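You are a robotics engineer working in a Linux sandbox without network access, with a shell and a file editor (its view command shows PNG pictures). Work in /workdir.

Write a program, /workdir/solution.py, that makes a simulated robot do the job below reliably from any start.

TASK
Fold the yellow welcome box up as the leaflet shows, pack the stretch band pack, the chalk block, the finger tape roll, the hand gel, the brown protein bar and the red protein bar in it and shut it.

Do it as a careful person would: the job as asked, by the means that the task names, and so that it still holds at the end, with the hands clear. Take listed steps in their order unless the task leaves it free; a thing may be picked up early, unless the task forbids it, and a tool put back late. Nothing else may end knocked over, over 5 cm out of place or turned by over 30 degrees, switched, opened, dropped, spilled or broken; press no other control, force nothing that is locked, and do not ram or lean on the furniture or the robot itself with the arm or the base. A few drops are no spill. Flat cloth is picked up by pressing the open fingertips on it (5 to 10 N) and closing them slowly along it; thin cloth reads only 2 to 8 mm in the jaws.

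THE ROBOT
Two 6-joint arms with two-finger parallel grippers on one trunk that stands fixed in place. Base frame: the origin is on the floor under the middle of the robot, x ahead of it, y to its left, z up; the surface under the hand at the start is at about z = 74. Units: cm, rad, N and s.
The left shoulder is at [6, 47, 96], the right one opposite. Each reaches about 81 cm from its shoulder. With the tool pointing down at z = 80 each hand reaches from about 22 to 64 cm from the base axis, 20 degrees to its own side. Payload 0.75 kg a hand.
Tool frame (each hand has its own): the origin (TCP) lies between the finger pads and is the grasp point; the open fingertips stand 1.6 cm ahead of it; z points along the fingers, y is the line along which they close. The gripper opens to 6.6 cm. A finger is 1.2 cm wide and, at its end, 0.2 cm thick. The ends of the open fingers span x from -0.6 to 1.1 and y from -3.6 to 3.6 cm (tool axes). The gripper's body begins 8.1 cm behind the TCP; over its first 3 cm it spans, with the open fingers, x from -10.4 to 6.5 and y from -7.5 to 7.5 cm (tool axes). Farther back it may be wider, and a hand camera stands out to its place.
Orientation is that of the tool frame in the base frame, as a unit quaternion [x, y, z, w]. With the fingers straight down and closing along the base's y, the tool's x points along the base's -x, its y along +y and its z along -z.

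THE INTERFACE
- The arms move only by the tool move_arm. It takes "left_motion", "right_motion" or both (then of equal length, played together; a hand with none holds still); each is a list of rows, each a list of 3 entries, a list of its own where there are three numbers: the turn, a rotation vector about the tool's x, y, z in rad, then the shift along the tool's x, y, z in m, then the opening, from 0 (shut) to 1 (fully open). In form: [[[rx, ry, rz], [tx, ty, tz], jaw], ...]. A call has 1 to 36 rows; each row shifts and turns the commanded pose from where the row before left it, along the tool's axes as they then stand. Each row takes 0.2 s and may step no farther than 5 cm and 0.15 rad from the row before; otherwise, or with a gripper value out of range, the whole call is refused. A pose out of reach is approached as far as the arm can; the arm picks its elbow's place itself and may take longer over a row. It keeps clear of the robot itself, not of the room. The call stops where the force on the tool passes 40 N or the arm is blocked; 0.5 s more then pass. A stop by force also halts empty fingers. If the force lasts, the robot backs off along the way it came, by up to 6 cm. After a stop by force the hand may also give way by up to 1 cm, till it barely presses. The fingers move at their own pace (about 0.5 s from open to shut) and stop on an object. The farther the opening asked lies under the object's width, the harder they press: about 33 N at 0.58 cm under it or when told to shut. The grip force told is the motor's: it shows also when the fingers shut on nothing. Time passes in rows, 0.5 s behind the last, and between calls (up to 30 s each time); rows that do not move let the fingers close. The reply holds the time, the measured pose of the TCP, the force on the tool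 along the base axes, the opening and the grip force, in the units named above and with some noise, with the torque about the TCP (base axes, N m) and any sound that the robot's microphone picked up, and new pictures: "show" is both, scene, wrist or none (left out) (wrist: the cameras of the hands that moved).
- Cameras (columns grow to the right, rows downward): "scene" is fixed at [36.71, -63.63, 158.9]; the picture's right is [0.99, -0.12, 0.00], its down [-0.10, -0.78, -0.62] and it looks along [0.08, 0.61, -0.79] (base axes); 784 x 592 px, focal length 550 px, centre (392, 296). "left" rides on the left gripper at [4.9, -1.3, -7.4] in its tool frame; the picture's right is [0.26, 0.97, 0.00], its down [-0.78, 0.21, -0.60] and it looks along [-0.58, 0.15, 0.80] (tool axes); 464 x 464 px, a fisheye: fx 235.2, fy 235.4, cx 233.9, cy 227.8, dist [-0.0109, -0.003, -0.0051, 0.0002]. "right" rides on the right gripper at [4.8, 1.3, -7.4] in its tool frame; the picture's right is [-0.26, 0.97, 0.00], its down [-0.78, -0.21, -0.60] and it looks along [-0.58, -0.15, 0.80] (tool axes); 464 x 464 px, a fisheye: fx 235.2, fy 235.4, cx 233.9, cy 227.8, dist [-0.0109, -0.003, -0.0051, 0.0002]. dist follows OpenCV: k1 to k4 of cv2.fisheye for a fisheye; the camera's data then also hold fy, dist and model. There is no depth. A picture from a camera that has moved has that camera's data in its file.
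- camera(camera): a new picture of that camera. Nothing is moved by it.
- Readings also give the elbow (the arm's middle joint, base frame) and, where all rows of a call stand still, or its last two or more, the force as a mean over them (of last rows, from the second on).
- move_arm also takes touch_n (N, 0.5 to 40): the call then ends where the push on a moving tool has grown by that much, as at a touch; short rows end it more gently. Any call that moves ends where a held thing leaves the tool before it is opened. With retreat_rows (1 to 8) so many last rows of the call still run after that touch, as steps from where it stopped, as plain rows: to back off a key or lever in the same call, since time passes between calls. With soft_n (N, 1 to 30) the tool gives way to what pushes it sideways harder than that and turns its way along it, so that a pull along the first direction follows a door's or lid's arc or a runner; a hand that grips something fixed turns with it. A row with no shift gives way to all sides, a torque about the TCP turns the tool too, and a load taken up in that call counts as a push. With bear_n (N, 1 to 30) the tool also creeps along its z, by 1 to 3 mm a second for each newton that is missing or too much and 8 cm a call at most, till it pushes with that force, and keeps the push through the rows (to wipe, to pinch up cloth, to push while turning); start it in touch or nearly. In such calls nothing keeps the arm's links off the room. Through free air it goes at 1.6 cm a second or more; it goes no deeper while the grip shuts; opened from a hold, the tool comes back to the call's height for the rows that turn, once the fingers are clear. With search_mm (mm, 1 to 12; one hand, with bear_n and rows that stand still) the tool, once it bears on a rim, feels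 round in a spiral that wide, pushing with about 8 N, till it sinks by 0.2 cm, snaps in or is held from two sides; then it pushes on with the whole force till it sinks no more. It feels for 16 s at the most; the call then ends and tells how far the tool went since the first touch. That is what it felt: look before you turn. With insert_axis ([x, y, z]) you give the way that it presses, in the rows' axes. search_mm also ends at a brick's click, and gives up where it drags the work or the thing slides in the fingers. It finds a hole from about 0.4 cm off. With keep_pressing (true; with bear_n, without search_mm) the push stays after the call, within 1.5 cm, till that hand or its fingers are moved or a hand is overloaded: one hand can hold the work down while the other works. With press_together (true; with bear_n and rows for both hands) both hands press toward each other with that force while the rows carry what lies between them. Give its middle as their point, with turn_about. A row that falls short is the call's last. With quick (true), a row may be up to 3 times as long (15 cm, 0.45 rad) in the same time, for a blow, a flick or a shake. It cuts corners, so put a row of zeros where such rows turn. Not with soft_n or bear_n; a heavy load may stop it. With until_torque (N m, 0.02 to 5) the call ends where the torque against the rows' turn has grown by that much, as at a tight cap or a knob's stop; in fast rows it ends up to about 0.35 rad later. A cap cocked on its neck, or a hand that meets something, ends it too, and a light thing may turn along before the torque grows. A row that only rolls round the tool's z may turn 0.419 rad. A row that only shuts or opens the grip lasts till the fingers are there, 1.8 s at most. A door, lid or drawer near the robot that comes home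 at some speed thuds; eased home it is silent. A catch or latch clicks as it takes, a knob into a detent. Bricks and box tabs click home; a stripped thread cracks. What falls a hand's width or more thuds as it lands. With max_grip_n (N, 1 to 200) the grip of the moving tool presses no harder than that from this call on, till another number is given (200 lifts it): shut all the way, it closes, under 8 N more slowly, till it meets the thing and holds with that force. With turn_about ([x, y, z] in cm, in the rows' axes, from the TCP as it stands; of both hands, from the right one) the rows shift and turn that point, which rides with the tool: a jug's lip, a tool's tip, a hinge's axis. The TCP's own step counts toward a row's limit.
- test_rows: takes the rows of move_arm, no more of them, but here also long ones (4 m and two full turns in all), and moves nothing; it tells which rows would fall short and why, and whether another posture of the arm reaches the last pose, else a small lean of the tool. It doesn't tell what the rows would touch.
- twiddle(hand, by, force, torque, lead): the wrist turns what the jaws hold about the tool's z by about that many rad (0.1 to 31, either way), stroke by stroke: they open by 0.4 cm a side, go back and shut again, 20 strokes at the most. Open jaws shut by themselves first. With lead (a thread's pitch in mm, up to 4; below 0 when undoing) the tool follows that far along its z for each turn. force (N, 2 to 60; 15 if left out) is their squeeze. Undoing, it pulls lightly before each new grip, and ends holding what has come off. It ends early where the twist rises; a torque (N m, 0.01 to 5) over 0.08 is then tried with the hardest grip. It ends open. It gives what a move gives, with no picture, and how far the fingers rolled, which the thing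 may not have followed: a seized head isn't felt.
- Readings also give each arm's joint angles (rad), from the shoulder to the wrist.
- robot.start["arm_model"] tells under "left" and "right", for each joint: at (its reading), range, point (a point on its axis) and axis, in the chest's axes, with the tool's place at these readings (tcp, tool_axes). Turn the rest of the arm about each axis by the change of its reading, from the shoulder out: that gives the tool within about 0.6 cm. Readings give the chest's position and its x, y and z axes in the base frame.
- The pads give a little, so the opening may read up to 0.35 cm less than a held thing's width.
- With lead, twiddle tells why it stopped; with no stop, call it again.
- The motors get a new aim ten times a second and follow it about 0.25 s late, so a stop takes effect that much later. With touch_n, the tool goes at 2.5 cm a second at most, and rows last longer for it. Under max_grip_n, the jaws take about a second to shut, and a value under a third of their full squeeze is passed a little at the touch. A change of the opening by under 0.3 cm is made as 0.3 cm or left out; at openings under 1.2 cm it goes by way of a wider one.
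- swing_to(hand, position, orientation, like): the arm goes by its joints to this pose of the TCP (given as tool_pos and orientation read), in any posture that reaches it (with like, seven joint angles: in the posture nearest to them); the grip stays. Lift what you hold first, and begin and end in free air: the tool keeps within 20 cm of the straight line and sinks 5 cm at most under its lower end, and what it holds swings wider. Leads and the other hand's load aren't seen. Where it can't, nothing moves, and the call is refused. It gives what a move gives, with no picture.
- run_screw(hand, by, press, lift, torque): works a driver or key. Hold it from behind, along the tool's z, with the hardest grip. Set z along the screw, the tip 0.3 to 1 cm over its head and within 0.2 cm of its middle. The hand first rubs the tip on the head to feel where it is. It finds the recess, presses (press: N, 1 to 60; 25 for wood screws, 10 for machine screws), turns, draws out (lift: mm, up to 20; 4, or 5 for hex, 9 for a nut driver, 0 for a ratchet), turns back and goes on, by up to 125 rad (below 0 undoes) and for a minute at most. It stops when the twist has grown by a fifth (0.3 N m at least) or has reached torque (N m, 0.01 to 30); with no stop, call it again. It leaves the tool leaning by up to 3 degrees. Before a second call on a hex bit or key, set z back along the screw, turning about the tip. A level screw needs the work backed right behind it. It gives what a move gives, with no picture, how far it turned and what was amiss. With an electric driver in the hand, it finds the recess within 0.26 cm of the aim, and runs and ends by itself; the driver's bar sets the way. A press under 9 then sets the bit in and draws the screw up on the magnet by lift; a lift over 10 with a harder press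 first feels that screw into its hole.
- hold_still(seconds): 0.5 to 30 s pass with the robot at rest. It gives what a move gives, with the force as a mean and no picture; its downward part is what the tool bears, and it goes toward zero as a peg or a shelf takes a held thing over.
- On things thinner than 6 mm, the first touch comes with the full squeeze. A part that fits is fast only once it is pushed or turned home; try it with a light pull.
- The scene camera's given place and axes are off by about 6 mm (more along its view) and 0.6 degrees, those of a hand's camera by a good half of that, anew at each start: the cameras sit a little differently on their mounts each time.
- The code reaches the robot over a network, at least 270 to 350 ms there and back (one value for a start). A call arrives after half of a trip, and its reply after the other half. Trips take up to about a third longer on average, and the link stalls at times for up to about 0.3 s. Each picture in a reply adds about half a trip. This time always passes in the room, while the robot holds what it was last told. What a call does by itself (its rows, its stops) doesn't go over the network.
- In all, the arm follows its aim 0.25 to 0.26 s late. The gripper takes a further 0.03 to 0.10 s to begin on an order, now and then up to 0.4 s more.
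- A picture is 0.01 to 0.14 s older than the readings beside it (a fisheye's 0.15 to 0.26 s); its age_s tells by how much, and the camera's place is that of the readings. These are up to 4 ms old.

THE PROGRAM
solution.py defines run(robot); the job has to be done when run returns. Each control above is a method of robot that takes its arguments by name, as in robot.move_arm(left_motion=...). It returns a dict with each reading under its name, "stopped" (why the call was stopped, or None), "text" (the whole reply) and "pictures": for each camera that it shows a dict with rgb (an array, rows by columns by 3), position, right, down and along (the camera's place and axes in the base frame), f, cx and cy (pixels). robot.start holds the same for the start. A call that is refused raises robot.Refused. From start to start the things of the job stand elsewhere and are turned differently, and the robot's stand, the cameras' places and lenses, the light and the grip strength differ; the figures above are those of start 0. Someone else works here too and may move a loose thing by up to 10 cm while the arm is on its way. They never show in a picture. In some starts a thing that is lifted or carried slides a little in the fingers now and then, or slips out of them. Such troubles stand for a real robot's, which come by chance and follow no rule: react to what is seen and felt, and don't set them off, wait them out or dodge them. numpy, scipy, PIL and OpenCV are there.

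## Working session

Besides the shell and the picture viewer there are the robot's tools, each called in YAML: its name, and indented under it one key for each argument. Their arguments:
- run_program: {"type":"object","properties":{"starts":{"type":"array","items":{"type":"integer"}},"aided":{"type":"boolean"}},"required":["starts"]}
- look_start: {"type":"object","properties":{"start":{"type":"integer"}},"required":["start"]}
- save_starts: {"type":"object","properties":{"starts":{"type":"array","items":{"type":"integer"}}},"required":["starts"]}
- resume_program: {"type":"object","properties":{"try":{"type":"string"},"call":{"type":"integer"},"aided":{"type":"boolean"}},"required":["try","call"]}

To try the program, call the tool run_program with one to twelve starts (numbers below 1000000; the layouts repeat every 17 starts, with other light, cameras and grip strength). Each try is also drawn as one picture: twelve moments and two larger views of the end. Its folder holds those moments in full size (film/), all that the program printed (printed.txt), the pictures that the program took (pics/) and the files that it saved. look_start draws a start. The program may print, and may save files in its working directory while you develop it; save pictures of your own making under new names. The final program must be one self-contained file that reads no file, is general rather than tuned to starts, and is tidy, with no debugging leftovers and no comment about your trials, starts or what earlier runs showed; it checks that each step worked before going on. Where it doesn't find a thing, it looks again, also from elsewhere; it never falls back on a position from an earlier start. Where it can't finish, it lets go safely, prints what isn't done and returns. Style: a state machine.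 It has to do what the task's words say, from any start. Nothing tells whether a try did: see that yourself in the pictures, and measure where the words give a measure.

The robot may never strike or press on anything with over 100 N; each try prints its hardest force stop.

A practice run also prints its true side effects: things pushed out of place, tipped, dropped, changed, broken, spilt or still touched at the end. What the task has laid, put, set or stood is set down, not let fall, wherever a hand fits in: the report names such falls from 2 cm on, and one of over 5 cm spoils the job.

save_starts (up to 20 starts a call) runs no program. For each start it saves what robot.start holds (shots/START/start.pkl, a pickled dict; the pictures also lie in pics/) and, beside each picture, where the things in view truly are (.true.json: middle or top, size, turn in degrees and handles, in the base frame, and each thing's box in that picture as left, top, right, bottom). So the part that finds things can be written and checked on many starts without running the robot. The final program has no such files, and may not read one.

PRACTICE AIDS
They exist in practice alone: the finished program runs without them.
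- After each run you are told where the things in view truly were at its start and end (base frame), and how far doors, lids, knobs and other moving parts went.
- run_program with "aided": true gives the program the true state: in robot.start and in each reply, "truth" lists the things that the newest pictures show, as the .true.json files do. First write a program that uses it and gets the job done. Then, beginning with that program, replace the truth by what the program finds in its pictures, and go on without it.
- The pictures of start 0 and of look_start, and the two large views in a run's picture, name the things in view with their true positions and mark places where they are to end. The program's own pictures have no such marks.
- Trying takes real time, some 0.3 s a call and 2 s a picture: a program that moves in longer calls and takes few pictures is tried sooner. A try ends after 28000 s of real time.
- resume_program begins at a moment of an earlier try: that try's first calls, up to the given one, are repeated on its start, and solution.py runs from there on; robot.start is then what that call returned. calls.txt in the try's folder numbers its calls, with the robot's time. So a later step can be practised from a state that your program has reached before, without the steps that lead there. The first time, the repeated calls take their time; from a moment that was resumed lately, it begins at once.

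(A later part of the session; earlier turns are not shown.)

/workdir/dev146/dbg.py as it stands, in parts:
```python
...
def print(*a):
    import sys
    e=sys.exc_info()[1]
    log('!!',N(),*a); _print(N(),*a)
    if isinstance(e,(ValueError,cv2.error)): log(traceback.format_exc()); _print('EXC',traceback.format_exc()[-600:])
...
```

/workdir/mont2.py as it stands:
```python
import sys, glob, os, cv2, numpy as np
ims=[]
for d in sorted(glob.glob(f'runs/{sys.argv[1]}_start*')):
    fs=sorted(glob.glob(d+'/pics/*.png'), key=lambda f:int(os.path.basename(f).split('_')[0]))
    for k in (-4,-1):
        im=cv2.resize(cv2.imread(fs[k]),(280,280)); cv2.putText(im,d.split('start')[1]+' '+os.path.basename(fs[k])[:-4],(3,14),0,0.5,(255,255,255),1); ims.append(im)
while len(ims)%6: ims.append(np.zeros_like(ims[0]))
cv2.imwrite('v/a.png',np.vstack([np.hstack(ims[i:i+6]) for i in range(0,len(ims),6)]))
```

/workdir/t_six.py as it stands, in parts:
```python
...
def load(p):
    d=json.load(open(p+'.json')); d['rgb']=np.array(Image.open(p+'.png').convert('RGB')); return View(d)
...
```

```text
truly, at the start (base frame, cm): yellow welcome box middle [48.1, -2.6, 74.1], turned -173.0 degrees; stretch band pack middle [48.2, 34.0, 75.0], turned -4.0 degrees; yellow welcome box inside top [48.2, -2.8, 74.3], turned -173.0 degrees; chalk block middle [46.3, 25.7, 75.1], turned -90.0 degrees; finger tape roll middle [58.4, 33.1, 75.2], turned -111.0 degrees; hand gel middle [54.7, 25.3, 75.0], turned 11.0 degrees; brown protein bar middle [35.7, 26.8, 74.9], turned 11.0 degrees; red protein bar middle [36.2, 33.7, 74.9], turned -3.0 degrees; yellow welcome box right front ear middle [33.4, 6.9, 74.1], turned to -0.0 degrees (shut 90.0, open 0.0); yellow welcome box right side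 middle [34.8, -4.3, 74.1], turned to 0.0 degrees (shut 90.0, open 0.0); star collar middle [45.5, 46.0, 74.9], turned -56.0 degrees; dumbbell bar middle [36.5, 52.0, 76.1], turned 89.0 degrees; medium green plate middle [56.5, 44.9, 79.6], turned 0.0 degrees; large red plate middle [56.5, 49.3, 80.3], turned 0.0 degrees; small yellow plate middle [56.5, 40.5, 78.6], turned 0.0 degrees; yellow welcome box right back ear middle [36.3, -15.5, 74.1], turned to 0.0 degrees (shut 90.0, open 0.0)
truly, at the end (base frame, cm): yellow welcome box inside top [40.5, 4.3, 74.3], turned 179.0 degrees; yellow welcome box wall top middle [40.7, 12.8, 79.7], turned to 83.9 degrees (shut 90.0, open 0.0); star collar middle [45.5, 46.0, 74.9], turned -56.0 degrees; yellow welcome box front wall middle [40.7, 13.2, 76.9], turned to 89.5 degrees (shut 90.0, open 0.0); dumbbell bar middle [36.5, 52.0, 76.1], turned 89.0 degrees; yellow welcome box inner wall middle [40.7, 12.4, 77.0], turned to 95.3 degrees (shut 90.0, open 0.0); yellow welcome box lid flap middle [40.7, 12.0, 76.7], turned to 85.5 degrees (shut 90.0, open 0.0); small yellow plate middle [56.5, 40.5, 78.6], turned 0.0 degrees; medium green plate middle [56.5, 44.9, 79.6], turned 0.0 degrees; large red plate middle [56.5, 49.3, 80.3], turned 0.0 degrees; yellow welcome box right side middle [29.9, 4.7, 76.9], turned to 89.9 degrees (shut 90.0, open 0.0); yellow welcome box right lid wing middle [30.4, 4.2, 77.2], turned to 92.7 degrees (shut 90.0, open 0.0); yellow welcome box lid middle [40.5, 3.8, 79.3], turned to 94.3 degrees (shut 90.0, open 0.0); star collar middle [45.5, 57.0, 74.9], turned -90.0 degrees; yellow welcome box back wall middle [40.4, -4.3, 76.9], turned to 88.0 degrees (shut 90.0, open 0.0); large red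 plate middle [56.5, 53.7, 80.3], turned 0.0 degrees
truly, parts that move: yellow welcome box right front ear turns from 90 (shut) to 0 (open) degrees: -0 at the start, -57.6 to 149.3 on the way, 89.6 at the end; yellow welcome box right side turns from 90 (shut) to 0 (open) degrees: 0 at the start, 0 to 154.6 on the way, 89.9 at the end; yellow welcome box right back ear turns from 90 (shut) to 0 (open) degrees: 0 at the start, -57.6 to 148.6 on the way, 89.5 at the end; yellow welcome box right lid wing turns from 90 (shut) to 0 (open) degrees: 0 at the start, 0 to 157.4 on the way, 92.7 at the end; yellow welcome box lid turns from 90 (shut) to 0 (open) degrees: 0 at the start, -1 to 94.3 on the way, 94.3 at the end; yellow welcome box lid flap turns from 90 (shut) to 0 (open) degrees: 0 at the start, 0 to 119.7 on the way, 85.5 at the end; yellow welcome box front wall turns from 90 (shut) to 0 (open) degrees: -0 at the start, -0.1 to 90.1 on the way, 89.5 at the end; yellow welcome box wall top turns from 90 (shut) to 0 (open) degrees: -0 at the start, -0 to 97.8 on the way, 83.9 at the end
pack: the finger tape roll has moved
The box is folded, packed and shut.

start 259: the program ran to its end; ended at 1169 s after 474 calls; force stops 0; side effects: none; picture: runs/146_start259/film.png
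truly, at the start (base frame, cm): yellow welcome box middle [41.6, -0.7, 74.1], turned -153.0 degrees; stretch band pack middle [45.7, 34.3, 75.0], turned 7.0 degrees; yellow welcome box inside top [41.7, -0.9, 74.3], turned -153.0 degrees; chalk block middle [45.3, 26.7, 75.1], turned -86.0 degrees; finger tape roll middle [56.2, 34.0, 75.2], turned -110.0 degrees; hand gel middle [54.9, 24.8, 75.0], turned -5.0 degrees; brown protein bar middle [32.7, 25.2, 74.9], turned 7.0 degrees; red protein bar middle [34.0, 33.0, 74.9], turned -22.0 degrees; yellow welcome box right front ear middle [24.6, 3.3, 74.1], turned to -0.0 degrees (shut 90.0, open 0.0); yellow welcome box right side middle [29.6, -6.7, 74.1], turned to 0.0 degrees (shut 90.0, open 0.0); medium green plate middle [56.5, 44.9, 79.6], turned 0.0 degrees; yellow welcome box front wall middle [36.5, 9.5, 74.1], turned to -0.0 degrees (shut 90.0, open 0.0); large red plate middle [56.5, 49.3, 80.3], turned 0.0 degrees; small yellow plate middle [56.5, 40.5, 78.6], turned 0.0 degrees; yellow welcome box wall top middle [35.1, 12.2, 74.1], turned to -0.0 degrees (shut 90.0, open 0.0); yellow welcome box inner wall middle [33.8, 15.0, 74.1], turned to -0.0 degrees (shut 90.0, open 0.0)
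truly, at the end (base frame, cm): yellow welcome box inside top [39.9, 3.4, 74.3], turned 179.0 degrees; yellow welcome box wall top middle [40.0, 11.9, 79.7], turned to 84.5 degrees (shut 90.0, open 0.0); dumbbell bar middle [36.5, 52.0, 76.1], turned 89.0 degrees; star collar middle [45.5, 46.0, 74.9], turned -56.0 degrees; yellow welcome box front wall middle [40.0, 12.2, 76.9], turned to 89.5 degrees (shut 90.0, open 0.0); yellow welcome box inner wall middle [40.0, 11.5, 77.0], turned to 94.7 degrees (shut 90.0, open 0.0); yellow welcome box lid flap middle [39.9, 11.1, 77.3], turned to 87.5 degrees (shut 90.0, open 0.0); small yellow plate middle [56.5, 40.5, 78.6], turned 0.0 degrees; medium green plate middle [56.5, 44.9, 79.6], turned 0.0 degrees; yellow welcome box back wall middle [39.8, -5.2, 76.9], turned to 87.7 degrees (shut 90.0, open 0.0); large red plate middle [56.5, 49.3, 80.3], turned 0.0 degrees; yellow welcome box right lid wing middle [29.7, 3.3, 77.5], turned to 91.7 degrees (shut 90.0, open 0.0); yellow welcome box right side middle [29.2, 3.6, 76.9], turned to 89.8 degrees (shut 90.0, open 0.0); yellow welcome box lid middle [39.9, 2.8, 79.6], turned to 92.3 degrees (shut 90.0, open 0.0); star collar middle [45.5, 57.0, 74.9], turned -90.0 degrees; large red plate middle [56.5, 53.7, 80.3], turned 0.0 degrees
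truly, parts that move: yellow welcome box right front ear turns from 90 (shut) to 0 (open) degrees: -0 at the start, -47.1 to 149.9 on the way, 89.6 at the end; yellow welcome box right side turns from 90 (shut) to 0 (open) degrees: 0 at the start, 0 to 151.5 on the way, 89.8 at the end; yellow welcome box front wall turns from 90 (shut) to 0 (open) degrees: -0 at the start, -0.1 to 90.4 on the way, 89.5 at the end; yellow welcome box wall top turns from 90 (shut) to 0 (open) degrees: -0 at the start, -0 to 97.4 on the way, 84.5 at the end; yellow welcome box inner wall turns from 90 (shut) to 0 (open) degrees: -0 at the start, -0 to 109.5 on the way, 94.7 at the end; yellow welcome box right lid wing turns from 90 (shut) to 0 (open) degrees: 0 at the start, 0 to 155.7 on the way, 91.7 at the end; yellow welcome box right back ear turns from 90 (shut) to 0 (open) degrees: 0 at the start, -47 to 148.4 on the way, 89.5 at the end; yellow welcome box lid turns from 90 (shut) to 0 (open) degrees: 0 at the start, -1.3 to 92.3 on the way, 92.3 at the end
The box is folded, packed and shut.

start 260: the program ran to its end; ended at 1126 s after 452 calls; force stops 0; side effects: none; picture: runs/146_start260/film.png
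truly, at the start (base frame, cm): yellow welcome box middle [40.0, -4.3, 74.1], turned 168.0 degrees; stretch band pack middle [46.5, 35.3, 75.0], turned 10.0 degrees; yellow welcome box inside top [39.9, -4.4, 74.3], turned 168.0 degrees; chalk block middle [46.5, 26.7, 75.1], turned -87.0 degrees; finger tape roll middle [61.1, 31.6, 75.2], turned -87.0 degrees; hand gel middle [58.2, 21.5, 75.0], turned -4.0 degrees; brown protein bar middle [35.2, 24.2, 74.9], turned 15.0 degrees; red protein bar middle [34.9, 33.4, 74.9], turned 27.0 degrees; yellow welcome box right side middle [26.8, -1.6, 74.1], turned to 0.0 degrees (shut 90.0, open 0.0); yellow welcome box front wall middle [42.3, 6.9, 74.1], turned to -0.0 degrees (shut 90.0, open 0.0); yellow welcome box right front ear middle [29.1, 9.4, 74.1], turned to -0.0 degrees (shut 90.0, open 0.0); yellow welcome box wall top middle [42.9, 10.0, 74.1], turned to -0.0 degrees (shut 90.0, open 0.0); small yellow plate middle [56.5, 40.5, 78.6], turned 0.0 degrees; medium green plate middle [56.5, 44.9, 79.6], turned 0.0 degrees; yellow welcome box inner wall middle [43.5, 12.9, 74.1], turned to -0.0 degrees (shut 90.0, open 0.0); large red plate middle [56.5, 49.3, 80.3], turned 0.0 degrees
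truly, at the end (base frame, cm): yellow welcome box inside top [40.5, 3.6, 74.3], turned 180.0 degrees; yellow welcome box wall top middle [40.5, 12.2, 79.7], turned to 84.4 degrees (shut 90.0, open 0.0); star collar middle [45.5, 46.0, 74.9], turned -56.0 degrees; dumbbell bar middle [36.5, 52.0, 76.1], turned 89.0 degrees; yellow welcome box front wall middle [40.5, 12.5, 76.9], turned to 89.5 degrees (shut 90.0, open 0.0); yellow welcome box inner wall middle [40.5, 11.8, 77.0], turned to 94.8 degrees (shut 90.0, open 0.0); yellow welcome box lid flap middle [40.5, 11.3, 77.4], turned to 87.6 degrees (shut 90.0, open 0.0); small yellow plate middle [56.5, 40.5, 78.6], turned 0.0 degrees; medium green plate middle [56.5, 44.9, 79.6], turned 0.0 degrees; large red plate middle [56.5, 49.3, 80.3], turned 0.0 degrees; yellow welcome box back wall middle [40.5, -5.0, 76.9], turned to 87.7 degrees (shut 90.0, open 0.0); yellow welcome box right lid wing middle [30.4, 3.4, 77.5], turned to 91.8 degrees (shut 90.0, open 0.0); yellow welcome box right side middle [29.8, 3.8, 76.9], turned to 89.8 degrees (shut 90.0, open 0.0); yellow welcome box lid middle [40.5, 3.1, 79.7], turned to 92.2 degrees (shut 90.0, open 0.0); star collar middle [45.5, 57.0, 74.9], turned -90.0 degrees; large red plate middle [56.5, 53.7, 80.3], turned 0.0 degrees
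truly, parts that move: yellow welcome box right side turns from 90 (shut) to 0 (open) degrees: 0 at the start, 0 to 152.8 on the way, 89.8 at the end; yellow welcome box front wall turns from 90 (shut) to 0 (open) degrees: -0 at the start, -0.1 to 90.3 on the way, 89.5 at the end; yellow welcome box right front ear turns from 90 (shut) to 0 (open) degrees: -0 at the start, -51.6 to 150.1 on the way, 89.6 at the end; yellow welcome box wall top turns from 90 (shut) to 0 (open) degrees: -0 at the start, -0 to 97.9 on the way, 84.4 at the end; yellow welcome box inner wall turns from 90 (shut) to 0 (open) degrees: -0 at the start, -0.1 to 109.8 on the way, 94.8 at the end; yellow welcome box lid flap turns from 90 (shut) to 0 (open) degrees: 0 at the start, 0 to 119.1 on the way, 87.6 at the end; yellow welcome box lid turns from 90 (shut) to 0 (open) degrees: 0 at the start, -0.1 to 92.2 on the way, 92.2 at the end; yellow welcome box right lid wing turns from 90 (shut) to 0 (open) degrees: 0 at the start, 0 to 155.7 on the way, 91.8 at the end
pack: the brown protein bar has moved
The box is folded, packed and shut.

start 262: the program ran to its end; ended at 1094 s after 448 calls; force stops 0; side effects: none; picture: runs/146_start262/film.png
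truly, at the start (base frame, cm): yellow welcome box middle [43.3, -2.3, 74.1], turned -161.0 degrees; stretch band pack middle [45.7, 35.3, 75.0], turned -3.0 degrees; yellow welcome box inside top [43.4, -2.5, 74.3], turned -161.0 degrees; chalk block middle [46.3, 26.9, 75.1], turned -69.0 degrees; finger tape roll middle [57.0, 33.7, 75.2], turned -85.0 degrees; hand gel middle [55.7, 24.5, 75.0], turned -15.0 degrees; brown protein bar middle [32.2, 24.2, 74.9], turned -3.0 degrees; red protein bar middle [33.2, 32.2, 74.9], turned 8.0 degrees; yellow welcome box right front ear middle [27.0, 3.9, 74.1], turned to -0.0 degrees (shut 90.0, open 0.0); star collar middle [45.5, 46.0, 74.9], turned -56.0 degrees; yellow welcome box right side middle [30.7, -6.7, 74.1], turned to 0.0 degrees (shut 90.0, open 0.0); dumbbell bar middle [36.5, 52.0, 76.1], turned 89.0 degrees; small yellow plate middle [56.5, 40.5, 78.6], turned 0.0 degrees; medium green plate middle [56.5, 44.9, 79.6], turned 0.0 degrees; yellow welcome box inner wall middle [37.6, 14.3, 74.1], turned to -0.0 degrees (shut 90.0, open 0.0); yellow welcome box front wall middle [39.6, 8.5, 74.1], turned to -0.0 degrees (shut 90.0, open 0.0)
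truly, at the end (base frame, cm): yellow welcome box inside top [41.7, 4.1, 74.3], turned -180.0 degrees; yellow welcome box wall top middle [41.7, 12.6, 79.7], turned to 84.7 degrees (shut 90.0, open 0.0); star collar middle [45.5, 46.0, 74.9], turned -56.0 degrees; yellow welcome box front wall middle [41.7, 12.9, 76.9], turned to 89.5 degrees (shut 90.0, open 0.0); dumbbell bar middle [36.5, 52.0, 76.1], turned 89.0 degrees; yellow welcome box inner wall middle [41.7, 12.2, 77.0], turned to 94.5 degrees (shut 90.0, open 0.0); yellow welcome box lid flap middle [41.7, 11.7, 77.2], turned to 87.0 degrees (shut 90.0, open 0.0); small yellow plate middle [56.5, 40.5, 78.6], turned 0.0 degrees; medium green plate middle [56.5, 44.9, 79.6], turned 0.0 degrees; large red plate middle [56.5, 49.3, 80.3], turned 0.0 degrees; yellow welcome box right side middle [31.0, 4.2, 76.9], turned to 89.9 degrees (shut 90.0, open 0.0); yellow welcome box right lid wing middle [31.6, 3.8, 77.4], turned to 92.8 degrees (shut 90.0, open 0.0); yellow welcome box lid middle [41.7, 3.5, 79.6], turned to 92.9 degrees (shut 90.0, open 0.0); star collar middle [45.5, 57.0, 74.9], turned -90.0 degrees; yellow welcome box back wall middle [41.7, -4.5, 76.9], turned to 87.8 degrees (shut 90.0, open 0.0); large red plate middle [56.5, 53.7, 80.3], turned 0.0 degrees
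truly, parts that move: yellow welcome box right front ear turns from 90 (shut) to 0 (open) degrees: -0 at the start, -50.5 to 149.9 on the way, 89.6 at the end; yellow welcome box right side turns from 90 (shut) to 0 (open) degrees: 0 at the start, 0 to 152.5 on the way, 89.9 at the end; yellow welcome box inner wall turns from 90 (shut) to 0 (open) degrees: -0 at the start, -0 to 108.7 on the way, 94.5 at the end; yellow welcome box front wall turns from 90 (shut) to 0 (open) degrees: -0 at the start, -0.1 to 90.2 on the way, 89.5 at the end; yellow welcome box right lid wing turns from 90 (shut) to 0 (open) degrees: 0 at the start, 0 to 157.6 on the way, 92.8 at the end; yellow welcome box right back ear turns from 90 (shut) to 0 (open) degrees: 0 at the start, -50.4 to 149.5 on the way, 89.5 at the end; yellow welcome box lid turns from 90 (shut) to 0 (open) degrees: 0 at the start, -1 to 92.9 on the way, 92.9 at the end; yellow welcome box lid flap turns from 90 (shut) to 0 (open) degrees: 0 at the start, 0 to 120.2 on the way, 87 at the end
The box is folded, packed and shut.

start 263: the program ran to its end; ended at 1136 s after 454 calls; force stops 0; side effects: none; picture: runs/146_start263/film.png
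truly, at the start (base frame, cm): yellow welcome box middle [43.6, -0.5, 74.1], turned 166.0 degrees; stretch band pack middle [48.9, 32.4, 75.0], turned -4.0 degrees; yellow welcome box inside top [43.5, -0.6, 74.3], turned 166.0 degrees; chalk block middle [46.0, 25.7, 75.1], turned -91.0 degrees; finger tape roll middle [63.7, 31.4, 75.2], turned -91.0 degrees; hand gel middle [55.2, 24.8, 75.0], turned -8.0 degrees; brown protein bar middle [32.6, 24.9, 74.9], turned 7.0 degrees; red protein bar middle [35.8, 32.0, 74.9], turned -12.0 degrees; yellow welcome box right side middle [30.6, 2.8, 74.1], turned to 0.0 degrees (shut 90.0, open 0.0); yellow welcome box right back ear middle [27.9, -8.2, 74.1], turned to 0.0 degrees (shut 90.0, open 0.0); yellow welcome box right front ear middle [33.3, 13.7, 74.1], turned to -0.0 degrees (shut 90.0, open 0.0); yellow welcome box back wall middle [40.8, -11.6, 74.1], turned to -0.0 degrees (shut 90.0, open 0.0); yellow welcome box front wall middle [46.3, 10.6, 74.1], turned to -0.0 degrees (shut 90.0, open 0.0); yellow welcome box right lid wing middle [26.2, -19.5, 74.1], turned to 0.0 degrees (shut 90.0, open 0.0); yellow welcome box wall top middle [47.1, 13.6, 74.1], turned to -0.0 degrees (shut 90.0, open 0.0); yellow welcome box inner wall middle [47.8, 16.6, 74.1], turned to -0.0 degrees (shut 90.0, open 0.0)
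truly, at the end (base frame, cm): yellow welcome box inside top [41.0, 3.9, 74.3], turned 180.0 degrees; yellow welcome box wall top middle [41.1, 12.4, 79.7], turned to 84.6 degrees (shut 90.0, open 0.0); star collar middle [45.5, 46.0, 74.9], turned -56.0 degrees; dumbbell bar middle [36.5, 52.0, 76.1], turned 89.0 degrees; yellow welcome box front wall middle [41.1, 12.7, 76.9], turned to 89.5 degrees (shut 90.0, open 0.0); yellow welcome box inner wall middle [41.1, 12.0, 77.0], turned to 94.6 degrees (shut 90.0, open 0.0); yellow welcome box lid flap middle [41.1, 11.5, 77.4], turned to 87.6 degrees (shut 90.0, open 0.0); small yellow plate middle [56.5, 40.5, 78.6], turned 0.0 degrees; medium green plate middle [56.5, 44.9, 79.6], turned 0.0 degrees; large red plate middle [56.5, 49.3, 80.3], turned 0.0 degrees; yellow welcome box back wall middle [41.0, -4.7, 76.9], turned to 87.7 degrees (shut 90.0, open 0.0); yellow welcome box right lid wing middle [31.0, 3.7, 77.5], turned to 93.6 degrees (shut 90.0, open 0.0); yellow welcome box right side middle [30.4, 4.1, 76.9], turned to 89.9 degrees (shut 90.0, open 0.0); yellow welcome box lid middle [41.0, 3.3, 79.7], turned to 92.1 degrees (shut 90.0, open 0.0); star collar middle [45.5, 57.0, 74.9], turned -90.0 degrees; large red plate middle [56.5, 53.7, 80.3], turned 0.0 degrees
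truly, parts that move: yellow welcome box right side turns from 90 (shut) to 0 (open) degrees: 0 at the start, 0 to 153.6 on the way, 89.9 at the end; yellow welcome box right back ear turns from 90 (shut) to 0 (open) degrees: 0 at the start, -54.3 to 150 on the way, 89.5 at the end; yellow welcome box right front ear turns from 90 (shut) to 0 (open) degrees: -0 at the start, -54.3 to 150.2 on the way, 89.6 at the end; yellow welcome box back wall turns from 90 (shut) to 0 (open) degrees: -0 at the start, -0.1 to 90.4 on the way, 87.7 at the end; yellow welcome box front wall turns from 90 (shut) to 0 (open) degrees: -0 at the start, -0.1 to 90.5 on the way, 89.5 at the end; yellow welcome box right lid wing turns from 90 (shut) to 0 (open) degrees: 0 at the start, 0 to 158.4 on the way, 93.6 at the end; yellow welcome box wall top turns from 90 (shut) to 0 (open) degrees: -0 at the start, -0 to 98.2 on the way, 84.6 at the end; yellow welcome box inner wall turns from 90 (shut) to 0 (open) degrees: -0 at the start, -0 to 109.8 on the way, 94.6 at the end
The box is folded, packed and shut.

start 268: the program ran to its end; ended at 1096 s after 442 calls; force stops 0; side effects: none; picture: runs/146_start268/film.png
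truly, at the start (base frame, cm): yellow welcome box middle [40.7, -0.6, 74.1], turned -170.0 degrees; stretch band pack middle [47.5, 32.7, 75.0], turned -12.0 degrees; yellow welcome box inside top [40.7, -0.8, 74.3], turned -170.0 degrees; chalk block middle [47.0, 25.0, 75.1], turned -93.0 degrees; finger tape roll middle [56.8, 32.7, 75.2], turned -96.0 degrees; hand gel middle [59.8, 21.4, 75.0], turned -12.0 degrees; brown protein bar middle [33.4, 25.0, 74.9], turned 11.0 degrees; red protein bar middle [33.7, 34.6, 74.9], turned 9.0 degrees; yellow welcome box right side middle [27.4, -2.9, 74.1], turned to 0.0 degrees (shut 90.0, open 0.0); yellow welcome box right front ear middle [25.5, 8.2, 74.1], turned to -0.0 degrees (shut 90.0, open 0.0); yellow welcome box front wall middle [38.7, 10.7, 74.1], turned to -0.0 degrees (shut 90.0, open 0.0); yellow welcome box right back ear middle [29.4, -14.0, 74.1], turned to 0.0 degrees (shut 90.0, open 0.0); small yellow plate middle [56.5, 40.5, 78.6], turned 0.0 degrees; medium green plate middle [56.5, 44.9, 79.6], turned 0.0 degrees; yellow welcome box wall top middle [38.2, 13.7, 74.1], turned to -0.0 degrees (shut 90.0, open 0.0); star collar middle [45.5, 46.0, 74.9], turned -56.0 degrees
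truly, at the end (base frame, cm): yellow welcome box inside top [41.2, 4.4, 74.3], turned -180.0 degrees; yellow welcome box wall top middle [41.2, 13.0, 79.7], turned to 86.1 degrees (shut 90.0, open 0.0); yellow welcome box front wall middle [41.2, 13.3, 76.9], turned to 89.5 degrees (shut 90.0, open 0.0); yellow welcome box inner wall middle [41.2, 12.6, 77.0], turned to 93.2 degrees (shut 90.0, open 0.0); star collar middle [45.5, 46.0, 74.9], turned -56.0 degrees; yellow welcome box lid flap middle [41.2, 12.1, 77.0], turned to 86.4 degrees (shut 90.0, open 0.0); dumbbell bar middle [36.5, 52.0, 76.1], turned 89.0 degrees; small yellow plate middle [56.5, 40.5, 78.6], turned 0.0 degrees; medium green plate middle [56.5, 44.9, 79.6], turned 0.0 degrees; yellow welcome box right side middle [30.6, 4.5, 76.9], turned to 89.6 degrees (shut 90.0, open 0.0); large red plate middle [56.5, 49.3, 80.3], turned 0.0 degrees; yellow welcome box right lid wing middle [31.1, 4.1, 77.3], turned to 91.7 degrees (shut 90.0, open 0.0); yellow welcome box lid middle [41.2, 3.9, 79.5], turned to 93.4 degrees (shut 90.0, open 0.0); star collar middle [45.5, 57.0, 74.9], turned -90.0 degrees; yellow welcome box back wall middle [41.3, -4.2, 76.9], turned to 87.8 degrees (shut 90.0, open 0.0); large red plate middle [56.5, 53.7, 80.3], turned 0.0 degrees
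truly, parts that move: yellow welcome box right side turns from 90 (shut) to 0 (open) degrees: 0 at the start, 0 to 151.5 on the way, 89.6 at the end; yellow welcome box right front ear turns from 90 (shut) to 0 (open) degrees: -0 at the start, -46.7 to 149.4 on the way, 89.6 at the end; yellow welcome box front wall turns from 90 (shut) to 0 (open) degrees: -0 at the start, -0.1 to 90.5 on the way, 89.5 at the end; yellow welcome box right back ear turns from 90 (shut) to 0 (open) degrees: 0 at the start, -46.7 to 148.6 on the way, 89.5 at the end; yellow welcome box wall top turns from 90 (shut) to 0 (open) degrees: -0 at the start, -0 to 97.9 on the way, 86.1 at the end; yellow welcome box right lid wing turns from 90 (shut) to 0 (open) degrees: 0 at the start, 0 to 155.6 on the way, 91.7 at the end; yellow welcome box lid flap turns from 90 (shut) to 0 (open) degrees: 0 at the start, 0 to 119.2 on the way, 86.4 at the end; yellow welcome box lid turns from 90 (shut) to 0 (open) degrees: 0 at the start, -1 to 93.4 on the way, 93.4 at the end
The box is folded, packed and shut.
```

```bash
cd /workdir && python3 mont2.py 146 && cmp solution.py runs/146_start268/solution.py && echo "final = tested" && grep -nE "open\(|pickle|truth|imwrite|TODO|debug|#" solution.py | head; grep -n "^import\|^from\|print(" solution.py; python3 - <<'E'
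import glob,json,numpy as np
for d in sorted(glob.glob('runs/146_start*')):
    hits=[]
    for f in sorted(glob.glob(d+'/pics/*_left.json')):
        n=int(f.split('/')[-1][:3]); p=np.array(json.load(open(f))['position'])
        if n>330 and p[2]>96.3 and p[0]<31 and p[1]>20: hits.append((n,p.round().tolist()))
    print(d,hits)
E
```

```text
final = tested
1:from collections import namedtuple
2:from contextlib import suppress
3:from functools import cached_property, partial
4:from itertools import combinations, product
5:from types import MappingProxyType
7:import numpy as np
8:import cv2
9:from scipy.optimize import least_squares
10:from scipy.spatial.transform import Rotation
2034:                print(f'{self.state.__name__}: {trouble}')
2212:        print('The box is folded, packed and shut.')
2216:        print('Not done:', '; '.join(['the box is not folded up'] * (not self.locked)
runs/146_start251 []
runs/146_start253 []
runs/146_start254 []
runs/146_start255 []
runs/146_start256 []
runs/146_start257 []
runs/146_start258 []
runs/146_start259 []
runs/146_start260 []
runs/146_start262 []
runs/146_start263 []
runs/146_start268 []
```

View /workdir/v/a.png

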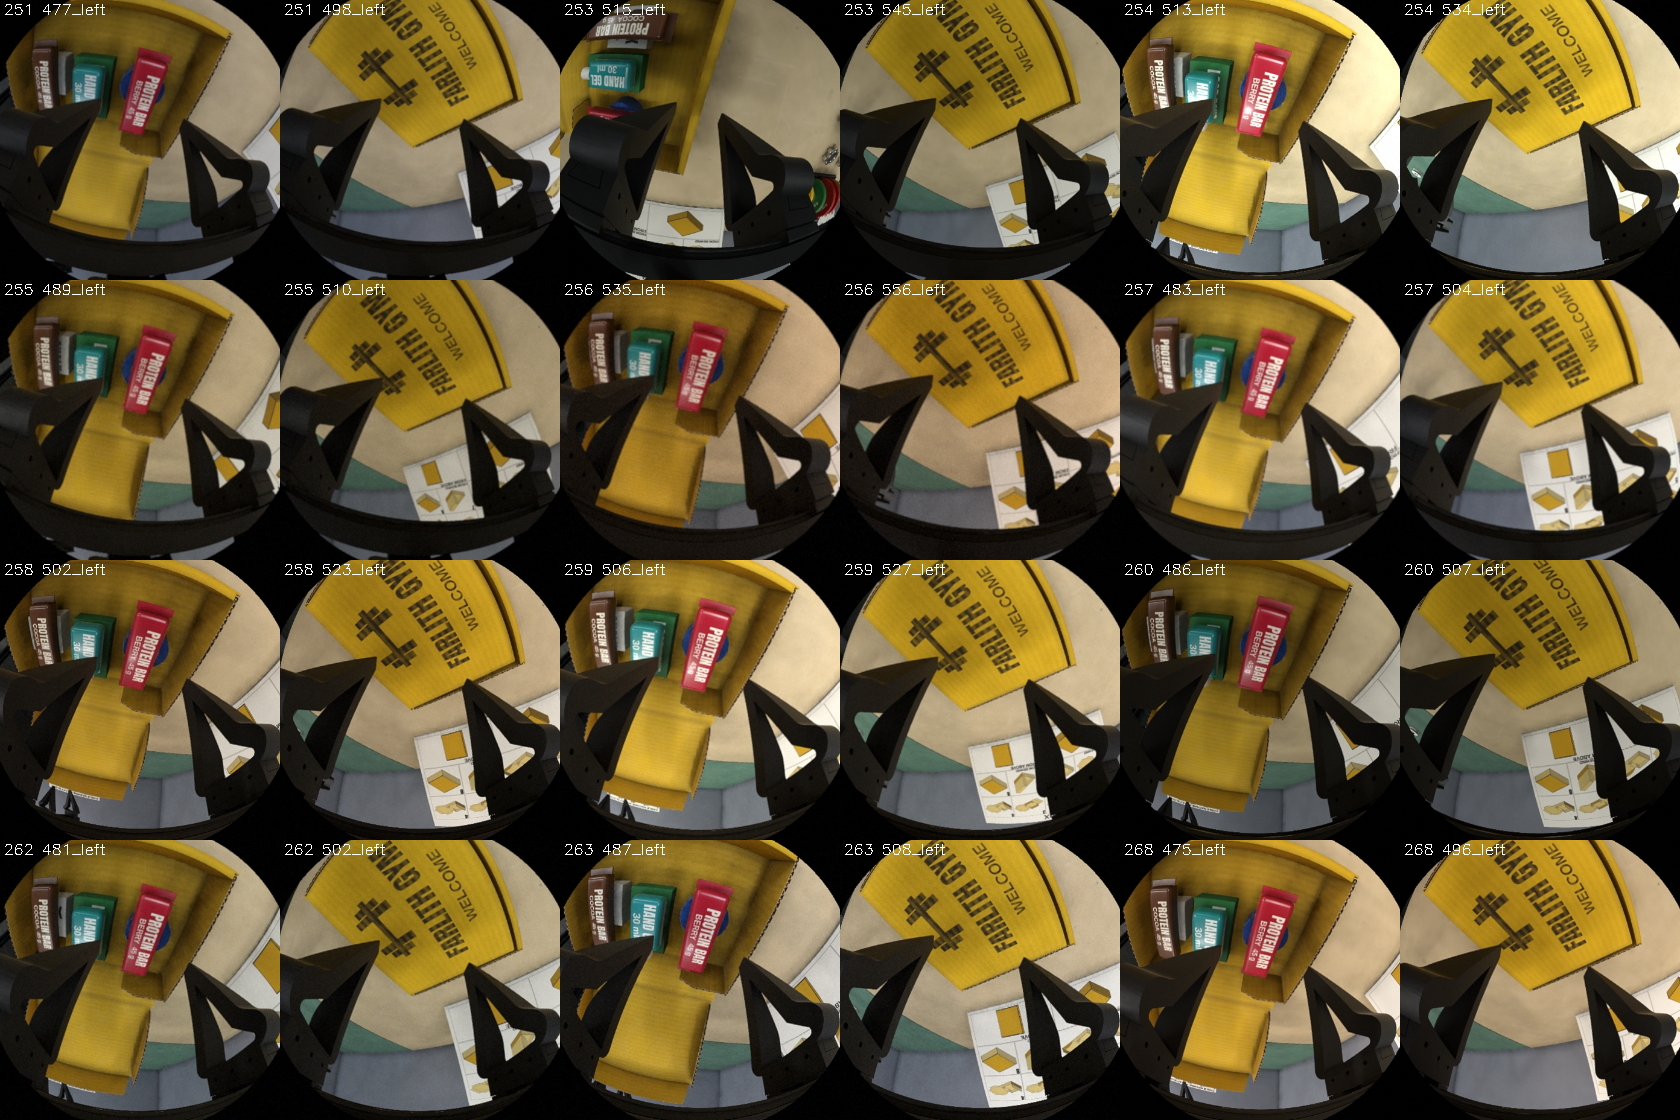

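View /workdir/runs/146_start256/film.png

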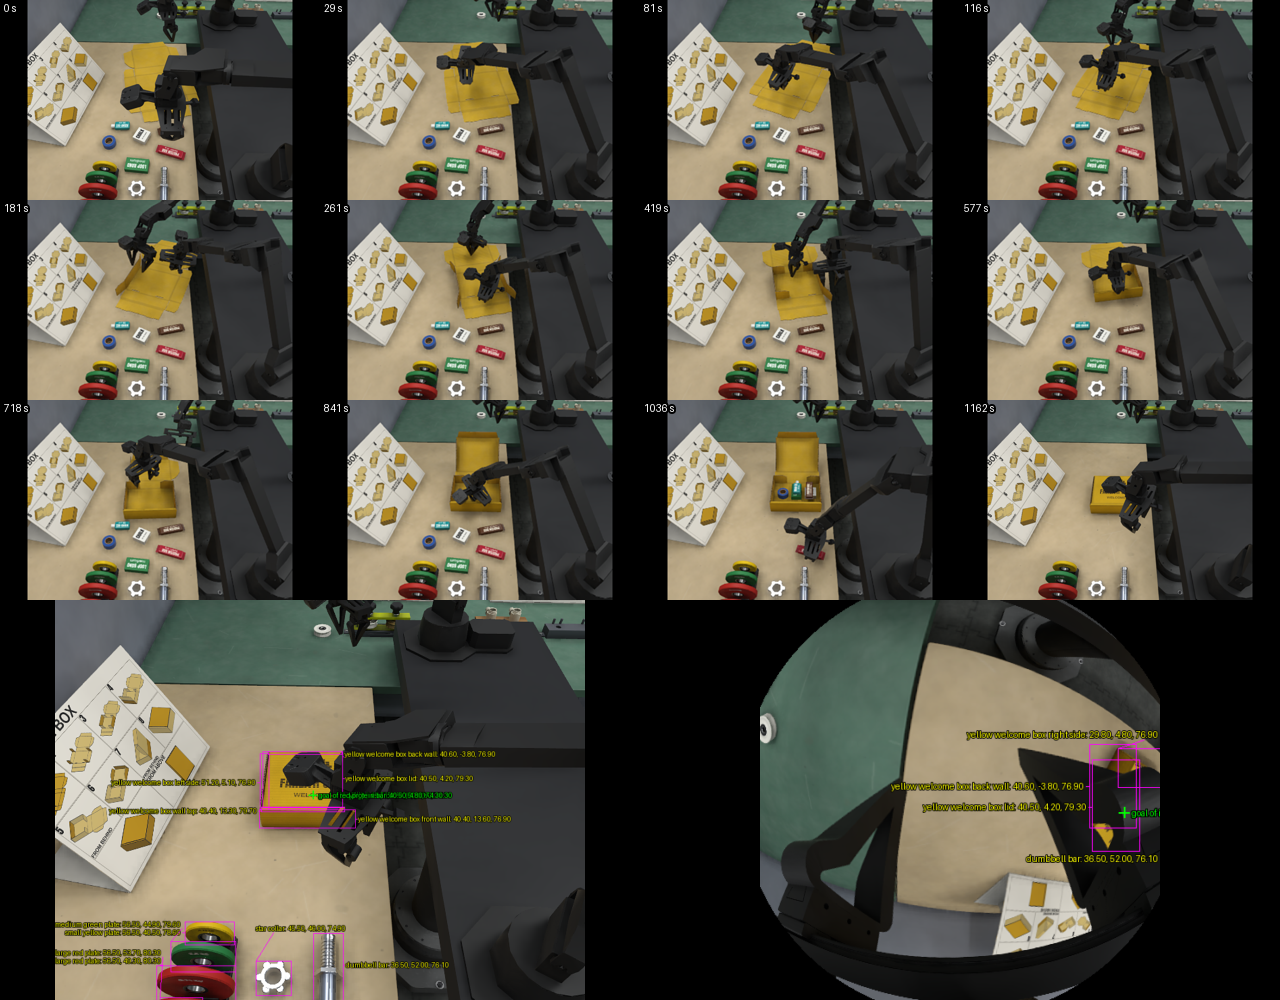

